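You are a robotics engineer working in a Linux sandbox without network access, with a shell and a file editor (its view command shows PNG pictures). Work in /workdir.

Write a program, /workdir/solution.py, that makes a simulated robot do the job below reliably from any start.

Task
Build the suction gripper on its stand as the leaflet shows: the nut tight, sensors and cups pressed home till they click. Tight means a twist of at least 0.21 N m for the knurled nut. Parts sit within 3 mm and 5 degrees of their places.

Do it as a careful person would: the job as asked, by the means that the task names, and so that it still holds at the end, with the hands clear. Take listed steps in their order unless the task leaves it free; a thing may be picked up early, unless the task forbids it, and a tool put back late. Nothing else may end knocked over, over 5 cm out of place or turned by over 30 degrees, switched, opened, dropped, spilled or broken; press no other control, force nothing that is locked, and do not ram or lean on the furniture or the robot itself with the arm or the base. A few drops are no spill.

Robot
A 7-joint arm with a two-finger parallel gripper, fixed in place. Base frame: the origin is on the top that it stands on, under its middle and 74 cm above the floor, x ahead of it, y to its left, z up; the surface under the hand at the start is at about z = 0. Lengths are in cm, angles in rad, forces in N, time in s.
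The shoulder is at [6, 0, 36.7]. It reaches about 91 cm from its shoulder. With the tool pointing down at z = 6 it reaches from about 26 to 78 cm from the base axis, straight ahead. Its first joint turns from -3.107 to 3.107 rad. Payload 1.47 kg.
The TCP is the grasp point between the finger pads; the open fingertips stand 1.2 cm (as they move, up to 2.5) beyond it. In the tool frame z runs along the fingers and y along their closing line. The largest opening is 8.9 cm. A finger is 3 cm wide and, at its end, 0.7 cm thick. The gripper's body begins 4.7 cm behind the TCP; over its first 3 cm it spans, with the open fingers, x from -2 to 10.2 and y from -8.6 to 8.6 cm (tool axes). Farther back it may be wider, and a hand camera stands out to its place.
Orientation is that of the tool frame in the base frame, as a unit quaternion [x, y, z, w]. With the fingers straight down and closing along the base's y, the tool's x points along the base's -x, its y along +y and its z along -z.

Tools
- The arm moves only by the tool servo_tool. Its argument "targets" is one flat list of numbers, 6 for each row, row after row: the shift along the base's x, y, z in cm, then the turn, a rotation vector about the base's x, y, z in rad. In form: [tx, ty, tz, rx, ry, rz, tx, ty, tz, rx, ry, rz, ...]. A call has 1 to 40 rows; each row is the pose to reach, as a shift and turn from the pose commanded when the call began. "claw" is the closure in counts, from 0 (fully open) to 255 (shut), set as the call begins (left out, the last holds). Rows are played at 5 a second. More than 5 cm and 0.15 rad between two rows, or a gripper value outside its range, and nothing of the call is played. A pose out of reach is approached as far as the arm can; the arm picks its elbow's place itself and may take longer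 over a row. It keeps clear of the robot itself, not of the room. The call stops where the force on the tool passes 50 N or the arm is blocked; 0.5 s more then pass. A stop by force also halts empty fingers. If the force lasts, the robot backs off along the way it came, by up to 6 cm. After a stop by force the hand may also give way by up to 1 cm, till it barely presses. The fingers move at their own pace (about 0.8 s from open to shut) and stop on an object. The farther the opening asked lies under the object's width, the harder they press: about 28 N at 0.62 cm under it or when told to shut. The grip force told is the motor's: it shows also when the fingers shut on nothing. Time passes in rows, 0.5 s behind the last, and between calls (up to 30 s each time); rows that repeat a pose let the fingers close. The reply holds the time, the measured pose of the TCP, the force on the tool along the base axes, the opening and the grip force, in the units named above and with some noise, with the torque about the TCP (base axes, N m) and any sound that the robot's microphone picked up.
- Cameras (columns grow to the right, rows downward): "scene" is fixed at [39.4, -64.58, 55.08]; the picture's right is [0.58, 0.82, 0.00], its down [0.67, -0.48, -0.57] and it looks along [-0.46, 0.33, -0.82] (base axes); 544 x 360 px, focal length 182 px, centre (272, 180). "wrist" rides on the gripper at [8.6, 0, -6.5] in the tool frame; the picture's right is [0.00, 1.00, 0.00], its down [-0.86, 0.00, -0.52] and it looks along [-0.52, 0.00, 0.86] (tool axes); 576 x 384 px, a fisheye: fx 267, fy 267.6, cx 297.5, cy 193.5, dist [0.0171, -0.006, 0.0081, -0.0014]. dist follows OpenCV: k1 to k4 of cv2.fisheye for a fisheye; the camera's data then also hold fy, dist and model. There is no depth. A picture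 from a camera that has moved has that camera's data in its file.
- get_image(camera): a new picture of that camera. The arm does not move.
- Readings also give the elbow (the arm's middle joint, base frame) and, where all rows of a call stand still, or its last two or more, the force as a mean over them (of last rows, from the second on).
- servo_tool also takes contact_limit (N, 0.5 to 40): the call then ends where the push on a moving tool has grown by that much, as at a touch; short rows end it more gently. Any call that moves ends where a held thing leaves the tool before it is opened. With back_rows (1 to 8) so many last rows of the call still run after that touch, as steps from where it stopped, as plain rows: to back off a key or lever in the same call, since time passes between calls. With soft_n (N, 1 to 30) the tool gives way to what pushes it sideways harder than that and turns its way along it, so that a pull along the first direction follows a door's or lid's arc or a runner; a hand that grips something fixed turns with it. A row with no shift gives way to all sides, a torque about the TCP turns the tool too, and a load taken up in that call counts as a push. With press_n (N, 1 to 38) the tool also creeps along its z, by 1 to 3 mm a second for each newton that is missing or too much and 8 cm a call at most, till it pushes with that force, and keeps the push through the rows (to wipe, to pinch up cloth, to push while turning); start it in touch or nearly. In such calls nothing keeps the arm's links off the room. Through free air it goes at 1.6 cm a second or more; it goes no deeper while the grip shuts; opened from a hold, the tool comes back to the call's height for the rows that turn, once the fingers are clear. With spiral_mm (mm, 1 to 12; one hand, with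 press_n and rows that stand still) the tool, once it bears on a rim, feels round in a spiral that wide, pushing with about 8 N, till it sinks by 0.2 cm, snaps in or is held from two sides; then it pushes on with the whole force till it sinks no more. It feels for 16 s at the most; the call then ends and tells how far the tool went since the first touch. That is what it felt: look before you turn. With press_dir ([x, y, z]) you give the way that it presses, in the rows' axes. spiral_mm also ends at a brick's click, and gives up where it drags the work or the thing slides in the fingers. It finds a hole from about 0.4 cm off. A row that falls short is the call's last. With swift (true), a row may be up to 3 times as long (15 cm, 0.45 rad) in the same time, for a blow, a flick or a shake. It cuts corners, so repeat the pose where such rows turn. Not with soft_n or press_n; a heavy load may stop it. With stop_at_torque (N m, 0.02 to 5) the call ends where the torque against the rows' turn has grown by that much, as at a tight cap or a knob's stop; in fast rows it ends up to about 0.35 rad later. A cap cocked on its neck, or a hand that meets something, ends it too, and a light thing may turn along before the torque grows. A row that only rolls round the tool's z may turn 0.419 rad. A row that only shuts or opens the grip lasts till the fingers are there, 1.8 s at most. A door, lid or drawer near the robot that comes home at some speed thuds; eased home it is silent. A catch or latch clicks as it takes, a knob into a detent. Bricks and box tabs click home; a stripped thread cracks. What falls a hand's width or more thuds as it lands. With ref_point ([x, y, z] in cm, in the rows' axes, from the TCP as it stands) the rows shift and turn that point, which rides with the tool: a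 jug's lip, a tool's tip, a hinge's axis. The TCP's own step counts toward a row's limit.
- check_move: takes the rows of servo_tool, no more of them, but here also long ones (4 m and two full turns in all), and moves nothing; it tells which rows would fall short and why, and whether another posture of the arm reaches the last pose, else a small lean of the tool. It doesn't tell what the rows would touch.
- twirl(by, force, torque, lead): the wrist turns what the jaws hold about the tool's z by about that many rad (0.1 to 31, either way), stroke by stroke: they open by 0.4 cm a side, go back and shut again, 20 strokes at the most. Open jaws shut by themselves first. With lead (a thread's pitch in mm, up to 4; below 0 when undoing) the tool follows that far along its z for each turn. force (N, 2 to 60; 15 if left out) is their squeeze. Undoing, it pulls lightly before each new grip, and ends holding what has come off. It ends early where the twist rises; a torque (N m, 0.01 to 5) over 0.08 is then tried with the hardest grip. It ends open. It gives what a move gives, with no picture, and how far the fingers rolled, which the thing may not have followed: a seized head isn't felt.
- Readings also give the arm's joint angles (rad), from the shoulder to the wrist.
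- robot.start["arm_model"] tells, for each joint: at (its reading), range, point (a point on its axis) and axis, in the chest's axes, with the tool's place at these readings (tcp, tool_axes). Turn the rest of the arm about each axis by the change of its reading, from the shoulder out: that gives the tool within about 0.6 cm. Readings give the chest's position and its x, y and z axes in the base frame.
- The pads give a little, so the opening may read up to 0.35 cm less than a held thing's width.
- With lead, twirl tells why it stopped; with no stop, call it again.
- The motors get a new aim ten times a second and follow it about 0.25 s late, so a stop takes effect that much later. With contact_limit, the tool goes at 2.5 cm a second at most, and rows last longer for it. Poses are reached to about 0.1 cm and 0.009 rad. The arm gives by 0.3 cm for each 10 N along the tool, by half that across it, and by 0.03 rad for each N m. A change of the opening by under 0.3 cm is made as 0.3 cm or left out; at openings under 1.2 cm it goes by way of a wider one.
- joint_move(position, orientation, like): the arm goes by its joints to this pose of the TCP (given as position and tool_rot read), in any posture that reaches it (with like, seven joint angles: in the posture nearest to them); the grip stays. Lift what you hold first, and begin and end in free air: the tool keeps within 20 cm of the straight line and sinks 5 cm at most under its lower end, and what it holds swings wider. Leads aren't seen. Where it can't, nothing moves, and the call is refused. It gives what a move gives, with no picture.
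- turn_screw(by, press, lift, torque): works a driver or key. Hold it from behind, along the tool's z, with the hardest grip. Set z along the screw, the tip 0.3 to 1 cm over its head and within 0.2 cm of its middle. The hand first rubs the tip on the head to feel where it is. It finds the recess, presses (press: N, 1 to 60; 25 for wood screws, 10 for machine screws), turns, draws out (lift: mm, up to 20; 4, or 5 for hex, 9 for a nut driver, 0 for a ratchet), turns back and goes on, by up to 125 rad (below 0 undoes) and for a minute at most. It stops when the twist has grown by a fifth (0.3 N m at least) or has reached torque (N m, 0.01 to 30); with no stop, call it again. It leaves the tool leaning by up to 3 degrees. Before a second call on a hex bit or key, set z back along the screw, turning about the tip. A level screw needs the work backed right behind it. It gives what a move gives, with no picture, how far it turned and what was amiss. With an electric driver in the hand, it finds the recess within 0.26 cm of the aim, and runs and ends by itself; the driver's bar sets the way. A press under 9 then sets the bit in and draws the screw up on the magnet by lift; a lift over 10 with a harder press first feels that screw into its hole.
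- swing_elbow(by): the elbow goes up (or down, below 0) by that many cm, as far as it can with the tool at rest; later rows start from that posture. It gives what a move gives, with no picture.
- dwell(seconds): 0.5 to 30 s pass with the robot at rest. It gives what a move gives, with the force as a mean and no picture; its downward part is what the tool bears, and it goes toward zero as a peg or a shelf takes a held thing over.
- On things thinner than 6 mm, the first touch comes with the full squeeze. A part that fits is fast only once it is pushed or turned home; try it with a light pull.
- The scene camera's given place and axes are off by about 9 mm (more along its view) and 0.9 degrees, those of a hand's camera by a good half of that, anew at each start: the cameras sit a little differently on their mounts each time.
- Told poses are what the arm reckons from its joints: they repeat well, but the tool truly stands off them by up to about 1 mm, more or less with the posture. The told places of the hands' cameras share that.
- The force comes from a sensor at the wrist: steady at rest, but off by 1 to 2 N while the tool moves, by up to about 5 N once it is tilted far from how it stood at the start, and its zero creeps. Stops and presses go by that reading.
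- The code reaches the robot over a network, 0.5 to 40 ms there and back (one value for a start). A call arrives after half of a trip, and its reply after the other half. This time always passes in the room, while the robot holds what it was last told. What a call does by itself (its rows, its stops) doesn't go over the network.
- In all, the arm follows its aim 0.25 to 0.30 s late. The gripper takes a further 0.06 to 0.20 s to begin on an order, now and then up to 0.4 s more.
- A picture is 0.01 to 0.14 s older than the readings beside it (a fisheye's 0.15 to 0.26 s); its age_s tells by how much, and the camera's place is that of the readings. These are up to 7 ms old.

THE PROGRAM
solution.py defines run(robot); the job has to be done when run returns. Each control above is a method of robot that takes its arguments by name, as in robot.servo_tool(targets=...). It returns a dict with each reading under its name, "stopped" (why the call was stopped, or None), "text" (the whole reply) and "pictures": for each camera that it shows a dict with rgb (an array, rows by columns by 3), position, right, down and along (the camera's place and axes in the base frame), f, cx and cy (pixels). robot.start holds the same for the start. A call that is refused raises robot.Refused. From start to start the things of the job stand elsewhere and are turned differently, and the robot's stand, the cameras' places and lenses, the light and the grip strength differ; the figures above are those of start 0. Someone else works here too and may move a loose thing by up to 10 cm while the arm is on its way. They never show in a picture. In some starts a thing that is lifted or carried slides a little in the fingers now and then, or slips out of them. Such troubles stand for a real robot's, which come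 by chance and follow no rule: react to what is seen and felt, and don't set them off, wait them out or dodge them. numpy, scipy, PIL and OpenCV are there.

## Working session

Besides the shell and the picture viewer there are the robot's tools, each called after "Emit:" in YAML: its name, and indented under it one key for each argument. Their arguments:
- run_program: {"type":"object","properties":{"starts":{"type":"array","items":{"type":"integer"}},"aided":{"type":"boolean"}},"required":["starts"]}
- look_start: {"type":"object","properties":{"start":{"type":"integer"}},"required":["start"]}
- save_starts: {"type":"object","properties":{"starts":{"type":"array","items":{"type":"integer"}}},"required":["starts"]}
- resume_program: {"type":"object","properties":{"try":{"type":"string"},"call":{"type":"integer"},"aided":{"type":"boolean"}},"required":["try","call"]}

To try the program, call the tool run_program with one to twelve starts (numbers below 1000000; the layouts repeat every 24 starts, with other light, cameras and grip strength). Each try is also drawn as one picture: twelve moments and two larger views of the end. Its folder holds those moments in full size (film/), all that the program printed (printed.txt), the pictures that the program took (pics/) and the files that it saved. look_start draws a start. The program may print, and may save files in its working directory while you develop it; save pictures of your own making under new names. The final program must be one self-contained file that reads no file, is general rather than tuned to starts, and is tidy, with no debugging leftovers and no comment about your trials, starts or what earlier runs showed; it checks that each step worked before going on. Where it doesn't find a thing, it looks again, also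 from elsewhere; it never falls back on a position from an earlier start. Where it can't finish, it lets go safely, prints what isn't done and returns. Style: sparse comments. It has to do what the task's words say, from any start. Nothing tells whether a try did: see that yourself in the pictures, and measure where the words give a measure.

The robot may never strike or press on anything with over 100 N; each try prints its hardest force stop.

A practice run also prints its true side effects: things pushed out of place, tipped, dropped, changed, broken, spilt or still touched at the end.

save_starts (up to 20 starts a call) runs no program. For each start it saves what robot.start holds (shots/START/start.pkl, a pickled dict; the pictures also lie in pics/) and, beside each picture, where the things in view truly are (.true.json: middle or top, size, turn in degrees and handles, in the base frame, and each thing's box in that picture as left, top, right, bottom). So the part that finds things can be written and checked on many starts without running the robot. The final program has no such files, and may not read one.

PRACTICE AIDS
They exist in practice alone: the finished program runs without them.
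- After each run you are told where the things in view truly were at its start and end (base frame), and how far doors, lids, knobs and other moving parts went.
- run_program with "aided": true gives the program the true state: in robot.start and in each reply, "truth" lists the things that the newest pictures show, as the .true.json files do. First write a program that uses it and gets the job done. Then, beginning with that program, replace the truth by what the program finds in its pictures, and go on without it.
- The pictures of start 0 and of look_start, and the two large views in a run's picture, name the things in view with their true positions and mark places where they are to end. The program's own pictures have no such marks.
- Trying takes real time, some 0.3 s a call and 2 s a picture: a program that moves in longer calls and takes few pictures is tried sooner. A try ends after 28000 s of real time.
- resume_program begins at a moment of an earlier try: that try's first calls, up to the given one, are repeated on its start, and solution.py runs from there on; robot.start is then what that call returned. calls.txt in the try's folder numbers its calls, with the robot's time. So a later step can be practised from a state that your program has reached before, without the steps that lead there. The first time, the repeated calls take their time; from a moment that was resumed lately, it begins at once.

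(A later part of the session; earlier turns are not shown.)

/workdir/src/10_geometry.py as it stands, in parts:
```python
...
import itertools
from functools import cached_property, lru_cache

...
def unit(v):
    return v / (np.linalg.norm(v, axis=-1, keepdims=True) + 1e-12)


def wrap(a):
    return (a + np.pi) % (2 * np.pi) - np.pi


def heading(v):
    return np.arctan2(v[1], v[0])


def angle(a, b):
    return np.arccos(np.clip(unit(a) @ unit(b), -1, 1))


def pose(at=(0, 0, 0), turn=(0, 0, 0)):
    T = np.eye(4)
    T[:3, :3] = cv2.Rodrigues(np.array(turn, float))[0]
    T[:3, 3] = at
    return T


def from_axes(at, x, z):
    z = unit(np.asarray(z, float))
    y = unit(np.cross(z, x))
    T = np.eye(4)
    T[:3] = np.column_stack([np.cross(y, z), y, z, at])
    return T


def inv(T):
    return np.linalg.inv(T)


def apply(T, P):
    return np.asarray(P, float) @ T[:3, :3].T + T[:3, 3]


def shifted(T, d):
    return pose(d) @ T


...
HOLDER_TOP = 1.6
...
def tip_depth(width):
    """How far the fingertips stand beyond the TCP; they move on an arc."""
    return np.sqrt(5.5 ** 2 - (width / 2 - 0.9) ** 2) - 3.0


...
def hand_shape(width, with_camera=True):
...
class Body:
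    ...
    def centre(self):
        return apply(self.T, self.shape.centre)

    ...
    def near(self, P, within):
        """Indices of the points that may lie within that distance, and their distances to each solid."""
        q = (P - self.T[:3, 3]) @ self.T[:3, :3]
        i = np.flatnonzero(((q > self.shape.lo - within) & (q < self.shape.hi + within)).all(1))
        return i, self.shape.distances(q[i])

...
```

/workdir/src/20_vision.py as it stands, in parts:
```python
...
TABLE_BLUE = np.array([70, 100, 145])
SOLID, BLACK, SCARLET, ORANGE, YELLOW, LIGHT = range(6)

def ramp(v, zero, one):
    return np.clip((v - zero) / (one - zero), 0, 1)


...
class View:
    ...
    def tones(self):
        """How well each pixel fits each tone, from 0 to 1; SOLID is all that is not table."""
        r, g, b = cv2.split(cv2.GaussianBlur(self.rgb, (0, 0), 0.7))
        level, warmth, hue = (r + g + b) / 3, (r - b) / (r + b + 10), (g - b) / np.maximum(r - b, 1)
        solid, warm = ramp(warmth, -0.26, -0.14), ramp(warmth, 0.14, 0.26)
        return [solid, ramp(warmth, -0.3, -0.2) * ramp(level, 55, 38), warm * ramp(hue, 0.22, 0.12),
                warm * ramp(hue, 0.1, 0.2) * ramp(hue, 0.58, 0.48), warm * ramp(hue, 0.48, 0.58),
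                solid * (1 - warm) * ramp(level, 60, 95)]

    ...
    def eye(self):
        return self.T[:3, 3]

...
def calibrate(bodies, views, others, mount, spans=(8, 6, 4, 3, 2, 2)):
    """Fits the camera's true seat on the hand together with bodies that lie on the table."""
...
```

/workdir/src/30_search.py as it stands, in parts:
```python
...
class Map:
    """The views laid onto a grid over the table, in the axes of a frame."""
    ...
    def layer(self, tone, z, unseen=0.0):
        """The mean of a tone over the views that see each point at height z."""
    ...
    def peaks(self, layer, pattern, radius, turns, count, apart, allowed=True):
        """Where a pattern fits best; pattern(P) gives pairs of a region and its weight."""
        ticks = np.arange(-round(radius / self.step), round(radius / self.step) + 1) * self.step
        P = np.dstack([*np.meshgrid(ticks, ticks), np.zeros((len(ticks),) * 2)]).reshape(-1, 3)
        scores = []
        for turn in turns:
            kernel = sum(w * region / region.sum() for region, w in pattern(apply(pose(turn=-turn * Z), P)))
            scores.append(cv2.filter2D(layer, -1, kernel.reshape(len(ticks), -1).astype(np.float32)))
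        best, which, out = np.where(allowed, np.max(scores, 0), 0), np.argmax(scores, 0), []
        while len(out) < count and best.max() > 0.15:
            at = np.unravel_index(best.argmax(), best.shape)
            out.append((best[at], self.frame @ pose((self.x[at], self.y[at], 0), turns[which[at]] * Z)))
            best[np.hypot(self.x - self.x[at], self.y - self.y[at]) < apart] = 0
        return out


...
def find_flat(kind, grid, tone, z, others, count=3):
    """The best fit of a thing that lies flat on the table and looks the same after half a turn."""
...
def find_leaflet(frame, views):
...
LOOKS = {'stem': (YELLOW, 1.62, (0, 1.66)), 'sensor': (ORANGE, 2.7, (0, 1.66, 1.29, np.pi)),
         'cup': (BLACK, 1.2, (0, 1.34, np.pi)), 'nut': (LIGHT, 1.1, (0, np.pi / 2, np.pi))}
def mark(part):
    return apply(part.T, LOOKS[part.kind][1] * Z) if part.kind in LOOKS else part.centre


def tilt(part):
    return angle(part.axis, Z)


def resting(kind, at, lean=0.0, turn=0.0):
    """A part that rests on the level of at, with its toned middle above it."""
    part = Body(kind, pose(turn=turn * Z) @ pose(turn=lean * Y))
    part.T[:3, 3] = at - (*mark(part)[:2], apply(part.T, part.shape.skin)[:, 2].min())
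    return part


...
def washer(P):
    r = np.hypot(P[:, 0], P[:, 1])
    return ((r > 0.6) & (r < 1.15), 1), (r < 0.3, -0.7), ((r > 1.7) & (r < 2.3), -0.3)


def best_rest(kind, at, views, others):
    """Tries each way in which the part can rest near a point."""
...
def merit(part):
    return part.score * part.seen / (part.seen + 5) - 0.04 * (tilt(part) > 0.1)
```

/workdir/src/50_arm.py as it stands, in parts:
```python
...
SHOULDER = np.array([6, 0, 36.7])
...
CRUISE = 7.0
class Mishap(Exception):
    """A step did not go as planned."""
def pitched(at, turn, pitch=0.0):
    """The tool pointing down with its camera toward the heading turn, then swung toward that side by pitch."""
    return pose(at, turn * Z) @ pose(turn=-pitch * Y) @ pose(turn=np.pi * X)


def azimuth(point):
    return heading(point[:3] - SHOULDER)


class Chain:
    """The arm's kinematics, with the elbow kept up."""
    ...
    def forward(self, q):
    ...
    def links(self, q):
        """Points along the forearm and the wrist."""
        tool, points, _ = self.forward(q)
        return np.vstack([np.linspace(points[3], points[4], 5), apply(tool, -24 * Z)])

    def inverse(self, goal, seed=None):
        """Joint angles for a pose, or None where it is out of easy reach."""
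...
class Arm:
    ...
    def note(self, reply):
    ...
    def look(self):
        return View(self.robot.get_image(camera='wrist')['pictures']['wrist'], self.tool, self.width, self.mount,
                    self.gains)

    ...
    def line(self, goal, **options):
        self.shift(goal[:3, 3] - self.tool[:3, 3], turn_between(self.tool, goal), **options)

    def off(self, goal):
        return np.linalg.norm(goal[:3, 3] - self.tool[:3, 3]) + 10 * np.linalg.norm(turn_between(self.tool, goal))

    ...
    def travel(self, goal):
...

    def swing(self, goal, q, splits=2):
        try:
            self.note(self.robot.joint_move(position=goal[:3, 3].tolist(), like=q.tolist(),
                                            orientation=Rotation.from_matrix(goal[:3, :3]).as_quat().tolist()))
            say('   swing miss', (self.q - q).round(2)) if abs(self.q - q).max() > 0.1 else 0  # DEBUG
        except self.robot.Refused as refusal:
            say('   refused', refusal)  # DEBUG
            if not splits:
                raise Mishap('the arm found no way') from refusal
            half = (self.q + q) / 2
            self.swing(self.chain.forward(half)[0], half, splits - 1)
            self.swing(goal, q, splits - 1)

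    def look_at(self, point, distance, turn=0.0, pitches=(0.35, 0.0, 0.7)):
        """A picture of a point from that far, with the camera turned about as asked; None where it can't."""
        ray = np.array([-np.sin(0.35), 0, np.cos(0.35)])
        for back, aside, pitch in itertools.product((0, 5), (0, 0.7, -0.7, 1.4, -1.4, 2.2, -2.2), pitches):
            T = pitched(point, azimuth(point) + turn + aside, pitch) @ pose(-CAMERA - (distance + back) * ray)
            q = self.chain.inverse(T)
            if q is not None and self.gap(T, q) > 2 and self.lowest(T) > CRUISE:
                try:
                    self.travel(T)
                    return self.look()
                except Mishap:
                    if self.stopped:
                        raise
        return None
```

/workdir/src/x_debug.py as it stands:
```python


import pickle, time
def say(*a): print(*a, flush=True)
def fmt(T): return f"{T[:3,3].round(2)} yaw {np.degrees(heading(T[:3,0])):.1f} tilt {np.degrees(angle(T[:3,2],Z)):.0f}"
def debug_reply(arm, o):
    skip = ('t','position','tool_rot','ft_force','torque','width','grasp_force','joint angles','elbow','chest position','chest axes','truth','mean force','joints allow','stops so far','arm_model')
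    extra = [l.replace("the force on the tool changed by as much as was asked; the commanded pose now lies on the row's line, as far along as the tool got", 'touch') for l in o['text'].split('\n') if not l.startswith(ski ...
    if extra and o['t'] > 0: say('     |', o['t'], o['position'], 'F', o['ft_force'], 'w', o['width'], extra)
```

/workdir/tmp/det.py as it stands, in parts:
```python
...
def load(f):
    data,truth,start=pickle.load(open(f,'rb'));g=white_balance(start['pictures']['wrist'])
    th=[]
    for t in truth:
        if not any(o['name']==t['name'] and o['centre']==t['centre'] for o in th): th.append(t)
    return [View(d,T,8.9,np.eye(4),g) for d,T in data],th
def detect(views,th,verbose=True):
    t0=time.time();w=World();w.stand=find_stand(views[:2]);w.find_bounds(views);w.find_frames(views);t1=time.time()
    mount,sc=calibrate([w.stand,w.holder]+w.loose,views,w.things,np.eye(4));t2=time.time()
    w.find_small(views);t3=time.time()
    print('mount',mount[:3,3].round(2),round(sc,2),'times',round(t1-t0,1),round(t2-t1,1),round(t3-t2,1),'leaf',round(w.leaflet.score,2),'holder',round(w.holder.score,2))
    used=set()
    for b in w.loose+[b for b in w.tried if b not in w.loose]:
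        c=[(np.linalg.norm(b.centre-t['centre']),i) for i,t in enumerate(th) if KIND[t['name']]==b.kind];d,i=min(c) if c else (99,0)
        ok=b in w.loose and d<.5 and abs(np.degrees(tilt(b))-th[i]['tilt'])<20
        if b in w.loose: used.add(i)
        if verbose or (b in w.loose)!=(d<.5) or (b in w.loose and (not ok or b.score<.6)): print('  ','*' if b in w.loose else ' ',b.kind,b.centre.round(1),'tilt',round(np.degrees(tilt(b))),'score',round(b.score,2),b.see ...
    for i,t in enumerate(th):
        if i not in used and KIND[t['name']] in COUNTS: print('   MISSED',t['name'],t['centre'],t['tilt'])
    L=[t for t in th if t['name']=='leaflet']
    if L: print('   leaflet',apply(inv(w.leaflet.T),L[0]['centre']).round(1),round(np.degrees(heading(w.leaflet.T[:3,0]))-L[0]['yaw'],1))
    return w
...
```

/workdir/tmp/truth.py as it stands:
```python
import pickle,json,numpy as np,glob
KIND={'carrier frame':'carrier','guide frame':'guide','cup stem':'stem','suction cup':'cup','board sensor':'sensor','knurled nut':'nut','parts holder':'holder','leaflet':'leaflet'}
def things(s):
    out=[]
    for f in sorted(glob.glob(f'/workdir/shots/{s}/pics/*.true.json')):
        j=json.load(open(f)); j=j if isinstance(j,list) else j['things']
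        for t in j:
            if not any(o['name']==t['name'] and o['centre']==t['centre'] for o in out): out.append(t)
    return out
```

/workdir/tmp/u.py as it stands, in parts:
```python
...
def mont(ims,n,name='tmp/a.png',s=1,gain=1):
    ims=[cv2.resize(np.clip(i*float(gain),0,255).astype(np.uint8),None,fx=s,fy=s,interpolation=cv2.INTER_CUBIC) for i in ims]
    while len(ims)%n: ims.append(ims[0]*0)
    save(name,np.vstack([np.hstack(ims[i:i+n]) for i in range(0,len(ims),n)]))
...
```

```bash
cd /workdir; sed -i "s/KIND\[t\['name'\]\]/KIND.get(t['name'])/g" tmp/det.py; python3 tmp/det.py v runs/015_start*/survey.pkl; python3 - <<'EOF'
import sys; sys.path.insert(0,'/workdir/tmp')
from det import *
for f in sorted(glob.glob('runs/015*/survey.pkl')):
    v,th=load(f); print([(t['name'],t['centre'],t['size']) for t in th if t['name'] not in KIND])
v,th=load('runs/015_start0/survey.pkl')
mont([cv2.resize(x.rgb,None,fx=.8,fy=.8,interpolation=cv2.INTER_AREA) for x in v[1:]],3)
EOF
```

```text
runs/015_start0/survey.pkl
mount [ 0.21  0.08 -0.1 ] 0.7 times 2.3 1.1 9.8 leaf 0.96 holder 0.51
   * guide [31.   0.3  0.4] tilt 0 score 0.7 726 peak 0 err 0.24 0
   * carrier [ 33.6 -17.2   1.1] tilt 0 score 0.79 720 peak 0 err 0.21 0
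   * stem [ 22.7 -36.8   3.1] tilt 0 score 0.8 331 peak 0.75 err 0.19 0
   * stem [ 10.5 -54.3   3.1] tilt 0 score 0.77 327 peak 0.74 err 0.17 0
   * stem [ 41.7 -29.6   3.1] tilt 0 score 0.76 335 peak 0.76 err 0.23 0
   * stem [ 52.4 -55.9   3.1] tilt 0 score 0.68 284 peak 0.73 err 0.21 0
   * sensor [ 36.5 -40.    1.9] tilt 0 score 0.88 287 peak 0.9 err 0.2 0
   * sensor [ 16.3 -66.    1.9] tilt 0 score 0.87 292 peak 0.79 err 0.17 0
   * cup [ 42.3 -43.3   1. ] tilt 0 score 0.97 377 peak 0.95 err 0.18 0
   * cup [ 43.9 -54.6   1. ] tilt 0 score 0.94 421 peak 0.95 err 0.18 0
   * cup [ 31.3 -64.3   2.5] tilt 0 score 0.95 210 peak 0.89 err 0.2 0
   * cup [ 37.9 -35.8   1. ] tilt 77 score 0.93 417 peak 0.96 err 0.18 77
     sensor [ 37.7 -39.7   0.8] tilt 95 score 0.33 286 peak 0.17 err 1.73 0
     cup [10.  -6.4  1. ] tilt 0 score 0.07 230 peak 0.73 err 40.61 
     cup [ 33.9 -29.1   2. ] tilt 0 score 0.16 201 peak 0.71 err 7.88 
     cup [ 62.6 -44.6   1. ] tilt 0 score 0.26 336 peak 0.68 err 20.3 
     cup [10.  -3.6  1. ] tilt 0 score 0.13 126 peak 0.67 err 42.7 
     nut [ 50.7 -10.2   1.2] tilt 90 score 0.39 32 peak 0.88 err 46.35 
     nut [ -0.4 -92.6   0.7] tilt 0 score 0.0 0 peak 0.85 err 50.93 
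     nut [ 68.6 -75.9   1.3] tilt 90 score 0.45 57 peak 0.84 err 45.94 
     nut [ 52.2 -11.2   0.7] tilt 180 score 0.13 7 peak 0.83 err 46.21 
     nut [ 53.5 -93.6   1.2] tilt 90 score 0.3 52 peak 0.79 err 48.35 
   MISSED knurled nut [29.7, -51.5, 2.4] 0
   leaflet [ 0.4 16.4 -2.9] -0.0
runs/015_start1/survey.pkl
mount [-0.24 -0.54  0.78] 0.58 times 1.8 0.4 8.1 leaf 0.9 holder 0.23
   * stem [35.4 26.   3.1] tilt 0 score 0.65 327 peak 0.68 err 0.25 0
   * stem [57.5 32.1  3.1] tilt 0 score 0.64 346 peak 0.73 err 0.32 0
   * stem [71.1  3.3  3.1] tilt 0 score 0.56 333 peak 0.72 err 0.39 0
   * sensor [41.4 29.6  2. ] tilt 0 score 0.77 287 peak 0.86 err 0.33 0
   * sensor [65.4 32.2  2. ] tilt 0 score 0.75 284 peak 0.87 err 0.32 0
   * cup [86.  15.2  1.1] tilt 0 score 0.9 417 peak 0.99 err 0.38 0
   * cup [47.6 28.3  1. ] tilt 0 score 0.89 385 peak 0.96 err 0.33 0
   * cup [52.8 16.1  1. ] tilt 0 score 0.79 357 peak 0.89 err 0.34 0
   * cup [72.7  9.7  1. ] tilt 0 score 0.59 365 peak 0.94 err 0.34 0
   * nut [46.4 13.5  0.7] tilt 0 score 0.71 256 peak 0.84 err 0.33 0
     stem [82.6 33.5  3.1] tilt 0 score 0.41 253 peak 0.56 err 0.38 0
     cup [30.3  3.1  1. ] tilt 77 score 0.23 413 peak 0.87 err 25.62 
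     cup [  5.9 -20.5   1. ] tilt 77 score 0.32 129 peak 0.83 err 59.18 
     cup [26.9 14.7  1. ] tilt 77 score 0.29 393 peak 0.83 err 24.44 
     cup [62.3 54.4  1. ] tilt 77 score 0.16 350 peak 0.78 err 30.16 
     nut [17.1 59.8  1.3] tilt 90 score 0.27 170 peak 0.74 err 54.58 
     nut [58.2 58.9  1.3] tilt 90 score 0.25 224 peak 0.72 err 46.99 
     nut [20.2 31.3  1.3] tilt 90 score 0.36 232 peak 0.72 err 31.43 
     nut [20.1 22.4  0.7] tilt 180 score 0.26 215 peak 0.72 err 27.45 
   MISSED carrier frame [25.1, 26.7, 1.2] 0
   MISSED guide frame [28.9, 8.9, 0.5] 0
   MISSED cup stem [82.3, 33.3, 3.2] 0
   leaflet [ 0.1 16.1 -2.4] -0.1
[('pen torch', [16.0, 38.0, 3.2], [1.9, 1.9, 6.4])]
[]
```

View /workdir/tmp/a.png

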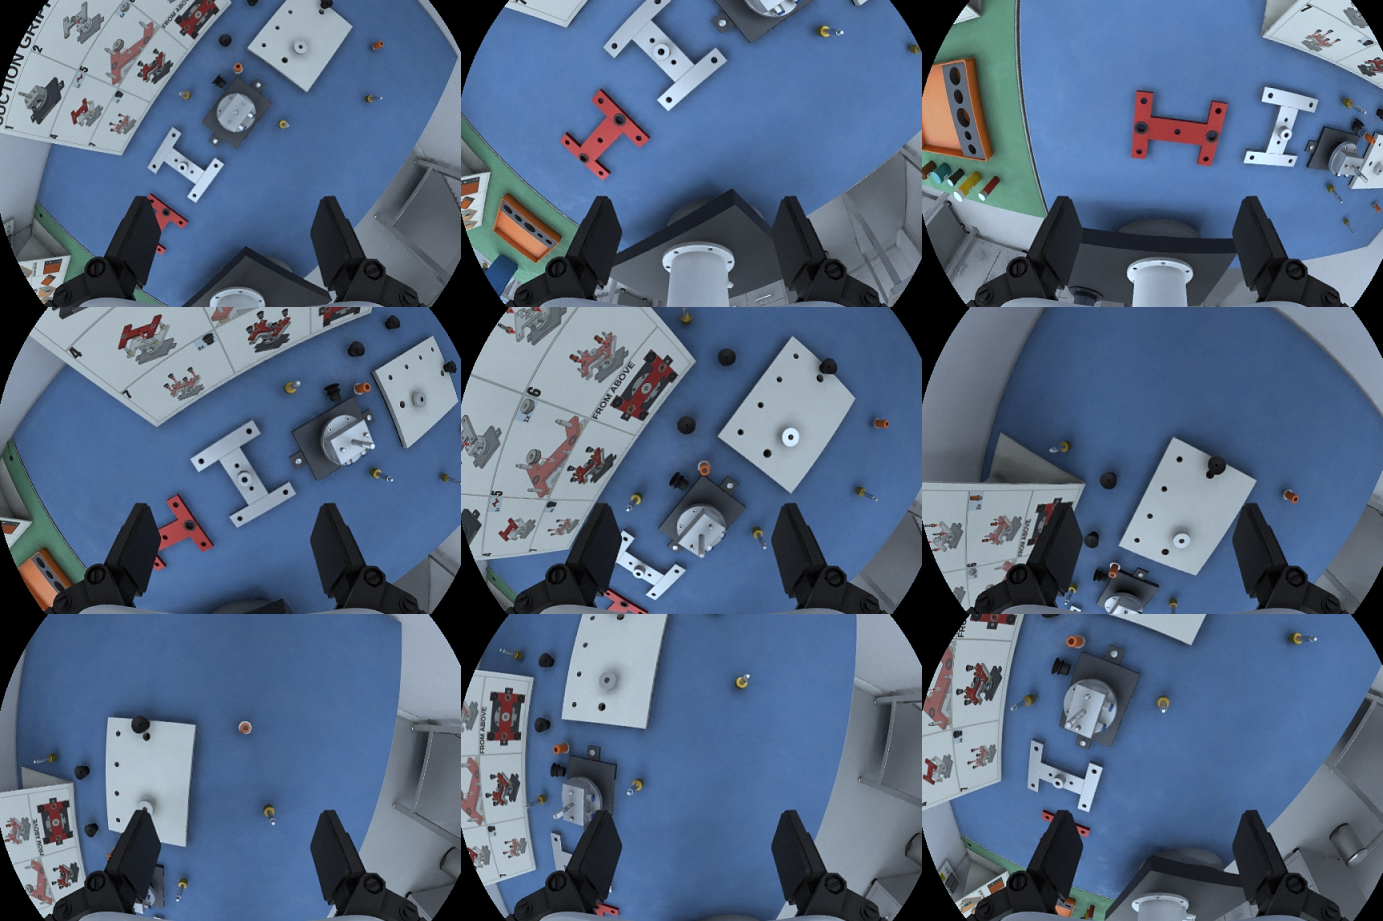

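```bash
cd /workdir; python3 - <<'EOF'
s=open('src/20_vision.py').read()
s=s.replace("SOLID, BLACK, SCARLET, ORANGE, YELLOW, LIGHT = range(6)","SOLID, BLACK, SCARLET, ORANGE, YELLOW, LIGHT, EDGE = range(7)")
s=s.replace("""solid * (1 - warm) * ramp(level, 60, 95)]""","""solid * (1 - warm) * ramp(level, 60, 95), ramp(np.hypot(*np.gradient(level)), 1, 9)]""")
open('src/20_vision.py','w').write(s)
s=open('src/30_search.py').read()
s=s.replace("""    return ((r > 0.6) & (r < 1.15), 1), (r < 0.3, -0.7), ((r > 1.7) & (r < 2.3), -0.3)""",
"""    return ((r > 1.2) & (r < 1.5), 0.7), (r < 0.5, 0.5), ((r > 0.7) & (r < 1.05), -0.7), ((r > 2) & (r < 2.4), -0.5)""")
s=s.replace("best.max() > 0.15","best.max() > 0.1")
open('src/30_search.py','w').write(s)
EOF
cat > src/40_world.py <<'EOF'


# ---------------------------------------------------------------- the work place

COUNTS = {'carrier': 1, 'guide': 1, 'stem': 4, 'sensor': 2, 'cup': 4, 'nut': 1}
FRAMES = ('carrier', 'guide')
LINK_RADIUS = 6.0


class World:
    """What is known of the table and the things on it."""

    def __init__(self):
        self.plinth = Body('plinth', np.eye(4))
        self.stand = self.holder = self.leaflet = self.table = self.bare = None
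        self.walls, self.loose, self.mounted = [], [], []

    @property
    def things(self):
        return [b for b in (self.plinth, self.stand, self.holder, self.leaflet) if b] + self.mounted + self.loose

    def lacking(self, kind):
        return COUNTS[kind] - sum(b.kind == kind for b in self.mounted + self.loose)

    def floor(self, P, below):
        """The height of the highest surface, up to below, that a part at each point would rest on."""
        flat, top = P.reshape(-1, 3) * (1, 1, 0), np.zeros(P.size // 3)
        for body in self.things:
            if body.kind in ('stand', 'holder', *FRAMES) and tilt(body) < 0.1:
                wide = body.shape.half[:, 0] > 1.15
                for z in set((body.shape.mid + body.shape.half)[wide, 2] + body.T[2, 3]):
                    i, d = body.near(flat + (z - 0.15) * Z, 0)
                    i = i[(d.min(1) < 0) & (z < below)]
                    top[i] = np.maximum(top[i], z)
        return top.reshape(P.shape[:-1])

    def find_bounds(self, views):
        """The leaflet, the bare table, and walls at its back and far end."""
        frame = self.stand.T
        self.leaflet = find_leaflet(frame, views)
        self.table = Map(frame, (-70, 80), (-60, 50), 1.0, views)
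        bare = cv2.morphologyEx(np.uint8(self.table.layer(SOLID, 0, 1) < 0.35), cv2.MORPH_OPEN, np.ones((3, 3)))
        labels = ndimage.label(bare)[0]
        self.bare = labels == np.bincount(labels[labels > 0], minlength=1).argmax()
        x, y = self.table.x[self.bare], self.table.y[self.bare]
        self.extent = min(x.min(), -45), max(x.max(), 45), min(y.min(), -25), max(y.max(), 27)
        self.walls = [Body('wall', frame @ pose(self.extent[1] * X)),
                      Body('wall', frame @ pose(self.extent[3] * Y, np.pi / 2 * Z))]

    def find_frames(self, views):
        self.holder = None
        grid = Map(self.stand.T, self.extent[:2], self.extent[2:], 0.5, views, self.things)
        self.holder = find_flat('holder', grid, LIGHT, HOLDER_TOP, self.things)
        for kind, tone, z in (('guide', SCARLET, 0.8), ('carrier', LIGHT, 1.0)):
            if self.lacking(kind):
                frame = find_flat(kind, grid, tone, z, self.things, 4)
                if frame and frame.score > 0.3:
                    self.loose.append(frame)

    def find_small(self, views, below=2.0):
        """Finds the small parts that are lacking, on surfaces up to a height."""
        x0, x1, y0, y1 = np.add(self.extent, (1, -1, 2, -2)) if below < 3 else (-9, 9, -8, 8)
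        cover = [b for b in self.things if b.kind not in LOOKS] if below < 3 else ()
        grid = Map(self.stand.T, (x0, x1), (y0, y1), 0.3, views, cover)
        floor = self.floor(grid.points, below)
        card = apply(inv(self.leaflet.T), grid.points)
        allowed = (abs(card[..., 0]) > 22) | (card[..., 1] < -0.4)
        for kind, (tone, _, leans) in LOOKS.items():
            if not self.lacking(kind):
                continue
            searches = [(tone, spot, mark(resting(kind, 0 * Z, lean))[2]) for lean in leans[:2]]
            seeds = [(score / rank, T[:3, 3], z) for tone, pattern, z in searches + [(EDGE, washer, 1.5)] * (kind == 'nut')
                     for rank, (score, T) in enumerate(self.free_peaks(grid, floor + z, tone, pattern, allowed), 4)]
            found, tried = [], []
            for score, at, z in sorted(seeds, key=lambda s: -s[0]):
                if all(np.linalg.norm(at - p) > 1.2 for p in tried) and len(tried) < self.lacking(kind) + 5:
                    tried.append(at)
                    found.append(best_rest(kind, at + self.floor(at, below) * Z, views, self.things))
                    found[-1].peak = score  # DEBUG
                    if sum(merit(b) > 0.6 for b in found) >= self.lacking(kind):
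                        break
            self.tried = getattr(self, 'tried', []) + found  # DEBUG
            for part in sorted(found, key=merit, reverse=True):
                if self.lacking(kind) and merit(part) > 0.4 and self.is_free(mark(part), 0.3):
                    self.loose.append(part)

    def is_free(self, point, margin):
        return min(b.gap(point[None]) for b in self.things) > margin

    def free_peaks(self, grid, z, tone, pattern, allowed):
        peaks = grid.peaks(grid.layer(tone, z), pattern, 2.5, [0], 30, 1.5, allowed)
        places = [np.round((apply(inv(grid.frame), T[:3, 3])[:2] - (grid.x[0, 0], grid.y[0, 0])) / grid.step)
                  for _, T in peaks]
        return [(score, T) for (score, T), (i, j) in zip(peaks, places)
                if self.is_free(T[:3, 3] + z[int(j), int(i)] * Z, 0.5)]

    def free_spots(self, part, count=4):
        """Places on the bare table, in easy reach and far from other things."""
        P = self.table.points.reshape(-1, 3)
        room = ndimage.distance_transform_edt(self.bare).ravel()
        for body in self.loose:
            if body is not part:
                i, d = body.near(P + 0.5 * Z, 10)
                room[i] = np.minimum(room[i], d.min(1))
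        reach = np.linalg.norm((P - SHOULDER)[:, :2], axis=1)
        to_stand = np.linalg.norm(P - self.stand.T[:3, 3], axis=1)
        need = 7 if part.kind in FRAMES else 2.5
        value = (np.minimum(room - need, 5) - 0.4 * np.maximum(abs(reach - 50) - 5, 0) - 0.02 * to_stand
                 - 0.5 * np.maximum(17 + need - to_stand, 0) - 0.5 * np.maximum(self.table.y.ravel() - 3, 0))
        value[room < need + 1] = -99
        spots = []
        while len(spots) < count and value.max() > -99:
            spots.append(P[value.argmax()] * (1, 1, 0))
            value[np.linalg.norm(P - spots[-1], axis=1) < 7] = -99
        return spots

    def clearance(self, tool, width, links=(), load=None, skip=(), extra=()):
        """The least gap, up to 2.5, of the hand, the arm's links and a carried part from all else.

        Heights are known better than places, so what lies beneath counts as farther."""
        hand = Body('hand', tool, hand_shape(round(width, 1)))
        skin = apply(tool, hand.shape.skin)
        gap = min(2.5, (skin[:, 2] * np.where(hand.shape.skin[:, 2] > -3, 6, 0.7)).min())
        carried = None if load is None else apply(load.T, load.shape.skin) + 0.5 * Z
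        for body in [b for b in self.things + self.walls if b not in skip] + list(extra):
            if body.kind not in COUNTS:
                gap = min(gap, body.gap(skin + 0.3 * Z), 9 if load is None else body.gap(carried))
            elif np.linalg.norm(body.centre - tool[:3, 3]) < 40:
                points = apply(body.T, body.shape.skin)
                gap = min(gap, hand.gap(points - 0.3 * Z * (body.kind in FRAMES)),
                          9 if load is None else load.gap(points - 0.5 * Z * (body.kind in FRAMES)))
            if len(links) and body is not self.plinth:
                gap = min(gap, body.gap(links, LINK_RADIUS + 2.5) - LINK_RADIUS, links[:, 2].min() - LINK_RADIUS)
        return gap
EOF
sed -i '/^LINK_RADIUS = 6.0$/d' src/50_arm.py
python3 - <<'EOF'
s=open('/workdir/tmp/det.py').read()
s=s.replace("w.find_bounds(views);w.find_frames(views);t1=time.time()","mount,_=calibrate([w.stand],views,w.things,np.eye(4));w.find_bounds(views);w.find_frames(views);t1=time.time()").replace("views,w.things,np.eye(4));t2","views,w.things,mount);t2")
open('/workdir/tmp/det.py','w').write(s)
EOF
python3 tmp/det.py v runs/015_start*/survey.pkl
```

```text
runs/015_start0/survey.pkl
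mount [ 0.22  0.11 -0.13] 0.7 times 2.5 0.9 3.9 leaf 0.97 holder 0.55
   * guide [31.   0.3  0.4] tilt 0 score 0.72 726 peak 0 err 0.2 0
   * carrier [ 33.6 -17.2   1.2] tilt 0 score 0.86 721 peak 0 err 0.19 0
   * stem [ 22.7 -36.8   3.1] tilt 0 score 0.8 331 peak 0.11 err 0.18 0
   * stem [ 10.5 -54.3   3.1] tilt 0 score 0.77 327 peak 0.17 err 0.15 0
   * stem [ 41.7 -29.6   3.1] tilt 0 score 0.77 335 peak 0.14 err 0.21 0
   * stem [ 52.4 -55.9   3.1] tilt 0 score 0.69 284 peak 0.21 err 0.2 0
   * sensor [ 36.5 -40.    1.9] tilt 0 score 0.88 287 peak 0.23 err 0.19 0
   * sensor [ 16.3 -66.    1.9] tilt 0 score 0.87 292 peak 0.17 err 0.17 0
   * cup [ 42.3 -43.2   1. ] tilt 0 score 0.97 377 peak 0.19 err 0.17 0
   * cup [ 43.9 -54.6   1. ] tilt 0 score 0.94 421 peak 0.19 err 0.17 0
   * cup [ 31.3 -64.3   2.6] tilt 0 score 0.95 208 peak 0.13 err 0.17 0
   * cup [ 37.9 -35.8   1. ] tilt 77 score 0.93 417 peak 0.24 err 0.16 77
   * nut [ 29.6 -51.4   2.3] tilt 0 score 0.7 256 peak 0.19 err 0.2 0
   leaflet [ 0.4 16.4 -2.9] -0.1
runs/015_start1/survey.pkl
mount [-0.27 -0.55  0.74] 0.64 times 2.3 0.9 9.4 leaf 0.96 holder 0.51
   * guide [29.2  9.   0.4] tilt 0 score 0.73 725 peak 0 err 0.33 0
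   * carrier [25.4 26.7  1.2] tilt 0 score 0.65 743 peak 0 err 0.26 0
   * stem [35.4 26.   3.2] tilt 0 score 0.66 323 peak 0.14 err 0.25 0
   * stem [57.5 32.1  3.2] tilt 0 score 0.63 346 peak 0.15 err 0.31 0
   * stem [71.1  3.3  3.1] tilt 0 score 0.56 333 peak 0.2 err 0.4 0
   * sensor [41.4 29.7  2. ] tilt 0 score 0.77 287 peak 0.24 err 0.33 0
   * sensor [65.4 32.2  2. ] tilt 0 score 0.75 285 peak 0.19 err 0.32 0
   * cup [86.  15.2  1.1] tilt 0 score 0.9 417 peak 0.25 err 0.38 0
   * cup [47.6 28.3  1.1] tilt 0 score 0.89 385 peak 0.19 err 0.32 0
   * cup [52.8 16.1  1.1] tilt 0 score 0.8 357 peak 0.13 err 0.34 0
   * cup [72.7  9.7  1.1] tilt 0 score 0.6 360 peak 0.16 err 0.34 0
   * nut [46.4 13.6  0.8] tilt 0 score 0.72 256 peak 0.22 err 0.33 0
     stem [82.6 33.5  3.1] tilt 0 score 0.4 253 peak 0.09 err 0.39 0
     cup [8.9 6.3 1. ] tilt 77 score 0.16 98 peak 0.11 err 44.23 
     cup [44.1 23.3  2.1] tilt 0 score 0.09 205 peak 0.09 err 5.96 
     cup [51.2 24.1  2. ] tilt 77 score 0.13 276 peak 0.07 err 5.73 
     cup [30.8  3.3  1.8] tilt 77 score 0.2 391 peak 0.07 err 25.12 
     cup [52.4 21.8  2.1] tilt 0 score 0.06 216 peak 0.05 err 5.88 
   MISSED cup stem [82.3, 33.3, 3.2] 0
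   leaflet [-0.3 16.3 -2.7] 0.0
```

```bash
cd /workdir; python3 - <<'EOF'
s=open('src/40_world.py').read()
old=s[s.index("            searches = [(tone"):s.index("    def free_spots")]
new='''            searches = [(tone, spot, mark(resting(kind, 0 * Z, lean))[2]) for lean in leans[:2]]
            seeds = []
            for tone, pattern, z in searches + [(EDGE, washer, 1.5)] * (kind == 'nut'):
                peaks = [T[:3, 3] for _, T in grid.peaks(grid.layer(tone, floor + z), pattern, 2.5, [0], 30, 1.5, allowed)]
                peaks = [at + self.floor(at, below) * Z for at in peaks]
                seeds += enumerate(at for at in peaks if self.is_free(at + z * Z, 0.5))
            found, tried = [], []
            for _, at in sorted(seeds, key=lambda seed: seed[0]):
                if all(np.linalg.norm(at - p) > 1.2 for p in tried) and len(tried) < self.lacking(kind) + 5:
                    tried.append(at)
                    found.append(best_rest(kind, at, views, self.things))
                    if sum(merit(b) > PLAIN[kind] + 0.15 for b in found) >= self.lacking(kind):
                        break
            self.tried = getattr(self, 'tried', []) + found  # DEBUG
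            for part in sorted(found, key=merit, reverse=True):
                if self.lacking(kind) and merit(part) > PLAIN[kind] and self.is_free(mark(part), 0.3):
                    self.loose.append(part)

    def is_free(self, point, margin):
        return min(b.gap(point[None]) for b in self.things) > margin

'''
s=s.replace(old,new).replace("frame.score > 0.3:","merit(frame) > PLAIN[kind]:")
s=s.replace("FRAMES = ('carrier', 'guide')\n","FRAMES = ('carrier', 'guide')\n# The least share of its outline that must show for a part to count as seen.\nPLAIN = {'carrier': 0.35, 'guide': 0.35, 'stem': 0.3, 'sensor': 0.38, 'cup': 0.42, 'nut': 0.4}\n")
open('src/40_world.py','w').write(s)

s=open('src/50_arm.py').read()
old=s[s.index("    def swing(self"):s.index("    def look_at")]
new='''    def swing(self, goal, q):
        try:
            self.note(self.robot.joint_move(position=goal[:3, 3].tolist(), like=q.tolist(),
                                            orientation=Rotation.from_matrix(goal[:3, :3]).as_quat().tolist()))
        except self.robot.Refused:
            say('   refused', self.q.round(2), q.round(2))  # DEBUG
            for between in np.linspace(self.q, q, int(abs(q - self.q).sum() / 0.4) + 2)[1:]:
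                self.line(self.chain.forward(between)[0])
                if self.stopped:
                    break
        say('   swing miss', (self.q - q).round(2)) if abs(self.q - q).max() > 0.15 else 0  # DEBUG
        if self.stopped:
            raise Mishap('the arm was stopped on its way')

    def creep(self, goal, limit=4.0, step=0.5, tries=3):
        """Goes straight to a pose till it touches; tells how far short of it the hand ends."""
        for _ in range(tries):
            self.line(goal, step=step, contact_limit=limit)
            if not self.stopped or self.off(goal) < 0.35:
                break
        return np.linalg.norm(goal[:3, 3] - self.tool[:3, 3])

'''
s=s.replace(old,new)
s=s.replace('''                try:
                    self.travel(T)
                    return self.look()
                except Mishap:
                    if self.stopped:
                        raise
''','''                try:
                    self.travel(T)
                    return self.look()
                except Mishap as trouble:
                    say('   look_at', trouble)  # DEBUG
                    if self.stopped:
                        raise
''')
open('src/50_arm.py','w').write(s)
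EOF
cat > src/60_plan.py <<'EOF'


# ---------------------------------------------------------------- grasps

# Where each part may be held: the point, its width there, how far the fingertips reach past it, and the cost.
GRIPS = {'stem': [((0, 0, 4.4), 0.78, 1.1, 0), ((0, 0, 1.62), 1.56, 0.7, 0.6)],
         'sensor': [((0, 0, 3.0), 1.38, 0.9, 0), ((0, 0, 2.3), 1.38, 0.75, 0.3)],
         'cup': [((0, 0, 1.65), 2.58, 1.4, 0), ((0, 0, 1.2), 2.58, 1.0, 0.3)],
         'nut': [((0, 0, 1.0), 2.72, 0.7, 0)]}
for kind, half in (('carrier', 0.5), ('guide', 0.4)):
    GRIPS[kind] = [((0, 0, half), 3.58, half - 0.12, 0)] + [((x, y, half), 2.36, half - 0.12, 1)
                                                           for x in (-5.5, 5.5) for y in (-3.9, 3.9)]


@dataclass
class Grasp:
    tool: np.ndarray
    width: float
    point: np.ndarray
    cost: float
    opening: float = 0.0
    way: list = None
    place: np.ndarray = None


def lean_in_hand(tool, part):
    """The angle by which the part's axis leans from the tool's back toward its camera."""
    return np.arctan2(part.axis @ tool[:3, 0], -part.axis @ tool[:3, 2])


def closing_lines(part, point):
    R = part.T[:3, :3]
    if part.kind in FRAMES:
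        return [s * R[:, 1 if point[0] == 0 else 0] for s in (1, -1)]
    level = unit(np.cross(Z, part.axis if tilt(part) > 0.1 and tilt(part) < 3.04 else part.centre - SHOULDER))
    level = unit(level - (level @ part.axis) * part.axis)
    lines = [pose(turn=a * part.axis)[:3, :3] @ level for a in np.arange(24) * np.pi / 12]
    return [y for y in lines if abs(y[2]) < 0.3]


class Planner:
    def __init__(self, world, chain):
        self.world, self.chain = world, chain

    def grasps(self, part):
        """All ways to hold a part that keep the fingertips off what it rests on."""
        floor = apply(part.T, part.shape.skin)[:, 2].min()
        for local, width, depth, cost in GRIPS[part.kind]:
            point = apply(part.T, local)
            for y in closing_lines(part, local):
                down = unit(y[2] * y - Z)
                turns = [0] if part.kind in FRAMES else np.arange(-7, 13) / 10
                downs = [np.cos(t) * down + np.sin(t) * np.cross(y, down) for t in turns]
                for z in downs + [-part.axis] * bool(0.03 < tilt(part) < 0.7):
                    x = np.cross(y, z)
                    for aside in (0, 0.3, 0.6, 0.9) if abs(x[2]) > 0.15 else (0,):
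                        room = point[2] - floor - 0.12 - (1.52 - aside) * abs(x[2]) - abs(y[2]) * (width / 2 + 1.4)
                        past = min(depth, room / -z[2])
                        if past > min(depth, 0.45) - 0.05:
                            at = point + aside * np.sign(x[2]) * x + (past - tip_depth(width)) * z
                            hold = min(past / min(depth, 0.8), (1.52 - aside) / 0.8, 1)
                            turned = abs(wrap(heading(x) - azimuth(at)))
                            yield Grasp(from_axes(at, x, z), width, point, cost + 2 * (1 - hold) + 0.1 * aside + 2 * abs(y[2])
                                        + angle(z, -Z) * (1 + 0.7 * abs(np.sin(turned))) + 0.15 * turned)
                        if past == depth:
                            break

    def ways(self, tool, rise):
        """Ways from a pose up to free air: straight, or first out from under something."""
        yield 0, [tool, shifted(tool, rise * Z)]
        out = azimuth(tool[:, 3]) + np.pi * (np.linalg.norm((tool[:3, 3] - SHOULDER)[:2]) > 45)
        for length, turn in itertools.product((4, 8), (0, 0.8, -0.8, 1.6, -1.6, 3.1)):
            side = length * np.array([np.cos(out + turn), np.sin(out + turn), 0])
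            yield 0.5, [tool] + [shifted(tool, d) for d in (0.8 * Z, 0.8 * Z + side, rise * Z + side)]

    def free_way(self, part, tool, opening, width, extra=()):
        """A way along which the open hand and the hand with the part both pass, with its cost; or None."""
        world, hold = self.world, inv(tool) @ part.T
        gap = world.clearance(tool, opening, skip=[part], extra=extra)
        if gap < 0.25 or Body('hand', tool, hand_shape(round(opening, 1))).gap(apply(part.T, part.shape.skin)) < 0.1:
            return None
        q = self.chain.inverse(tool)
        if q is None or world.clearance(tool, width, self.chain.links(q), skip=[part], extra=extra) < 0.2:
            return None
        low = min(apply(part.T, part.shape.skin)[:, 2].min(), tool[2, 3] - 2.5)
        for cost, way in self.ways(tool, max(CRUISE + 0.3 - low, 5)):
            if any(self.chain.inverse(T, q) is None for T in way[1:]):
                continue
            least = gap
            for a, b in zip(way, way[1:]):
                for d in np.linspace(0 * Z, (b - a)[:3, 3], int(np.linalg.norm((b - a)[:3, 3])) + 2)[1:]:
                    if least >= 0.25:
                        T = shifted(a, d)
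                        least = min(least, world.clearance(T, opening, skip=[part], extra=extra),
                                    world.clearance(T, width, (), Body(part.kind, T @ hold), [part], extra) + 0.2)
            if least >= 0.25:
                return cost + 2 * max(0.85 - least, 0) + 0.5 * max(abs(q[6]) - 1.8, 0) + 0.4 * abs(q[4]), way
        return None

    def cheapest(self, part, options, extra=()):
        """The best of pairs of a grasp and the pitch at which to set the part down (None to keep it)."""
        best, places = None, {}
        for cost, grasp, pitch in sorted(options, key=lambda option: option[0]):
            if best and cost > best.cost - 0.05:
                break
            for more, slack in ((0, 1.5), (0.5, 0.8)):
                found = self.free_way(part, grasp.tool, grasp.width + slack, grasp.width, extra)
                if found and (not best or cost + more + found[0] < best.cost):
                    place = None if pitch is None else self.place(part, grasp, pitch, places)
                    if pitch is None or place is not None:
                        best = Grasp(grasp.tool, grasp.width, grasp.point, cost + more + found[0], grasp.width + slack,
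                                     found[1], place)
                if found:
                    break
        return best

    def set_down(self, part, hold, width, at, turn, pitch):
        """The tool's pose that brings a held part's middle over a point of the table, and the part's drop from it."""
        tool = pitched(0 * Z, turn, pitch)
        low = apply(tool @ hold, part.shape.skin)[:, 2].min()
        drop = max(0, low + 0.12 - apply(tool, hand_shape(round(width, 1)).skin)[:, 2].min())
        return shifted(tool, at - (*apply(tool @ hold, part.shape.centre)[:2], low - drop)), drop

    def place(self, part, grasp, pitch, cache):
        hold = inv(grasp.tool) @ part.T
        if 'spots' not in cache:
            cache['spots'] = self.world.free_spots(part)
        for at, turn in itertools.product(cache['spots'], (0, 0.6, -0.6, 1.57, -1.57)):
            tool, drop = self.set_down(part, hold, grasp.width, at, azimuth(at) + turn, pitch)
            q = self.chain.inverse(tool)
            if q is not None and self.chain.inverse(shifted(tool, 7.5 * Z), q) is not None and self.world.clearance(
                    tool, grasp.width + 1.5, self.chain.links(q), Body(part.kind, tool @ hold), [part]) > 0.45:
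                return tool
        return None

    def direct(self, part, extra=()):
        """A grasp along the part's axis, from which it can be mounted."""
        point = apply(part.T, GRIPS[part.kind][0][0])
        return self.cheapest(part, [(g.cost, g, None) for g in self.grasps(part)
                                    if angle(-g.tool[:3, 2], part.axis) < 0.031 and np.allclose(g.point, point)], extra)

    def aside(self, part):
        """A grasp and a place that bring the part into the open, and as near to upright as one move can."""
        grasps, now = list(self.grasps(part)), tilt(part)
        on_side = max(LOOKS[part.kind][2][1], np.pi / 2) if part.kind in LOOKS else now
        for lean in [0] + [on_side] * bool(now > 2.2) + [now] * bool(now > 0.7):
            options = []
            for g, sign in itertools.product(grasps, (1, -1) if lean else (0,)):
                pitch = wrap(lean_in_hand(g.tool, part) + sign * lean)
                if -0.8 < pitch < 1.2:
                    tool, drop = self.set_down(part, inv(g.tool) @ part.T, g.width, 0 * Z, 0, pitch)
                    case = apply(tool, [(10.3, 0, -5.3), (11.9, 0, -7), (-6.6, 0, -9), (-5, 0, -30)])[:, 2].min()
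                    if drop < 0.25 and case > 0.7:
                        options.append((g.cost + max(0.7 * pitch, -pitch) + 3 * drop, g, pitch))
            best = self.cheapest(part, options)
            if best:
                return best
        return None
EOF
sed -i 's/^from functools import/from dataclasses import dataclass\nfrom functools import/' src/10_geometry.py
cat > tmp/t.py <<'EOF'
from det import *
for f in sys.argv[1:]:
    views,th=load(f);w=detect(views,th,False);start=pickle.load(open(f,'rb'))[2]
    pl=Planner(w,Chain(start))
    for p in w.loose:
        t=time.time();g=pl.direct(p);how='direct'
        if g is None: g=pl.aside(p);how='aside'
        print(p.kind,p.centre.round(1),round(np.degrees(tilt(p))),how,g and (round(g.cost,2),fmt(g.tool),g.opening,len(g.way),g.place is not None and fmt(g.place)),round(time.time()-t,1))
EOF
python3 tmp/t.py runs/015*/survey.pkl
```

```text
mount [ 0.22  0.11 -0.13] 0.7 times 2.3 0.9 4.6 leaf 0.97 holder 0.55
   leaflet [ 0.4 16.4 -2.9] -0.1
guide [31.   0.3  0.4] 0 direct (np.float64(0.23), '[31.04  0.27  2.58] yaw 89.1 tilt 180', 5.08, 2, False) 0.0
carrier [ 33.6 -17.2   1.2] 0 direct (np.float64(0.09), '[ 33.61 -17.24   2.51] yaw 1.1 tilt 180', 5.08, 2, False) 0.0
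stem [ 22.7 -36.8   3.1] 0 direct (np.float64(0.0), '[ 22.69 -36.78   5.75] yaw -65.6 tilt 180', 2.2800000000000002, 2, False) 0.2
stem [ 10.5 -54.3   3.1] 0 direct (np.float64(0.0), '[ 10.52 -54.33   5.74] yaw -85.2 tilt 180', 2.2800000000000002, 2, False) 0.2
stem [ 41.7 -29.6   3.1] 0 direct (np.float64(0.0), '[ 41.68 -29.61   5.74] yaw -39.7 tilt 180', 2.2800000000000002, 2, False) 0.2
stem [ 52.4 -55.9   3.1] 0 aside (np.float64(1.53), '[ 51.88 -56.16   5.61] yaw -155.3 tilt 157', 2.2800000000000002, 2, '[ 14.5  -45.37   5.67] yaw -79.4 tilt 157') 2.2
sensor [ 36.5 -40.    1.9] 0 direct (np.float64(0.0), '[ 36.53 -40.04   4.57] yaw -52.7 tilt 180', 2.88, 2, False) 0.2
sensor [ 16.3 -66.    1.9] 0 direct (np.float64(0.0), '[ 16.31 -65.97   4.57] yaw -81.1 tilt 180', 2.88, 2, False) 0.2
cup [ 42.3 -43.2   1. ] 0 direct (np.float64(0.04), '[ 42.25 -43.25   2.68] yaw -65.0 tilt 180', 4.08, 2, False) 0.4
cup [ 43.9 -54.6   1. ] 0 direct (np.float64(0.1), '[ 43.87 -54.56   2.65] yaw -40.2 tilt 180', 4.08, 2, False) 0.5
cup [ 31.3 -64.3   2.6] 0 direct (np.float64(0.49), '[ 31.3  -64.29   4.25] yaw -68.5 tilt 180', 4.08, 2, False) 0.9
cup [ 37.9 -35.8   1. ] 77 aside (np.float64(1.25), '[ 38.39 -35.79   2.58] yaw -1.5 tilt 180', 4.08, 2, '[ 14.51 -45.37   2.61] yaw -79.4 tilt 180') 1.3
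nut [ 29.6 -51.4   2.3] 0 direct (np.float64(0.35), '[ 29.58 -51.39   4.31] yaw -65.4 tilt 180', 4.220000000000001, 2, False) 0.6
mount [-0.27 -0.55  0.74] 0.64 times 2.6 0.9 6.3 leaf 0.96 holder 0.51
   * stem [71.1  3.3  3.1] tilt 0 score 0.56 333 peak 0 err 0.4 0
   * stem [82.6 33.5  3.1] tilt 0 score 0.4 253 peak 0 err 0.39 0
   * cup [72.7  9.7  1.1] tilt 0 score 0.6 360 peak 0 err 0.34 0
   leaflet [-0.3 16.3 -2.7] 0.0
guide [29.2  9.   0.4] 0 direct (np.float64(0.23), '[29.21  8.97  2.56] yaw 107.3 tilt 180', 5.08, 2, False) 0.0
carrier [25.4 26.7  1.2] 0 direct (np.float64(0.14), '[25.36 26.75  2.55] yaw 2.2 tilt 180', 5.08, 2, False) 0.0
stem [35.4 26.   3.2] 0 direct (np.float64(0.0), '[35.43 25.98  5.79] yaw 41.4 tilt 180', 2.2800000000000002, 2, False) 0.2
stem [57.5 32.1  3.2] 0 direct (np.float64(0.0), '[57.49 32.12  5.8 ] yaw 32.0 tilt 180', 2.2800000000000002, 2, False) 0.2
stem [71.1  3.3  3.1] 0 direct (np.float64(0.0), '[71.09  3.33  5.78] yaw 2.9 tilt 180', 2.2800000000000002, 2, False) 0.2
stem [82.6 33.5  3.1] 0 aside (np.float64(1.19), '[81.81 33.14  5.45] yaw 23.6 tilt 140', 2.2800000000000002, 2, '[52.41  2.53  5.45] yaw 3.1 tilt 140') 1.5
sensor [41.4 29.7  2. ] 0 direct (np.float64(0.0), '[41.39 29.66  4.61] yaw 40.0 tilt 180', 2.88, 2, False) 0.2
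sensor [65.4 32.2  2. ] 0 direct (np.float64(0.0), '[65.39 32.23  4.61] yaw 28.5 tilt 180', 2.88, 2, False) 0.2
cup [86.  15.2  1.1] 0 aside (np.float64(1.02), '[85.05 15.01  3.05] yaw 10.8 tilt 146', 4.08, 2, '[52.35  2.52  3.03] yaw 3.1 tilt 146') 2.7
cup [47.6 28.3  1.1] 0 direct (np.float64(0.83), '[47.6  28.31  2.7 ] yaw 94.2 tilt 180', 4.08, 2, False) 0.6
cup [52.8 16.1  1.1] 0 aside (np.float64(1.85), '[52.87 15.45  2.88] yaw 94.0 tilt 169', 4.08, 2, '[52.63  2.54  2.89] yaw 3.1 tilt 169') 9.0
cup [72.7  9.7  1.1] 0 aside (np.float64(1.87), '[72.82  9.05  2.88] yaw -81.7 tilt 169', 4.08, 2, '[53.96  2.61  2.89] yaw 3.1 tilt 169') 7.6
nut [46.4 13.6  0.8] 0 direct (np.float64(0.24), '[46.42 13.55  2.78] yaw -71.5 tilt 180', 4.220000000000001, 2, False) 0.6
```

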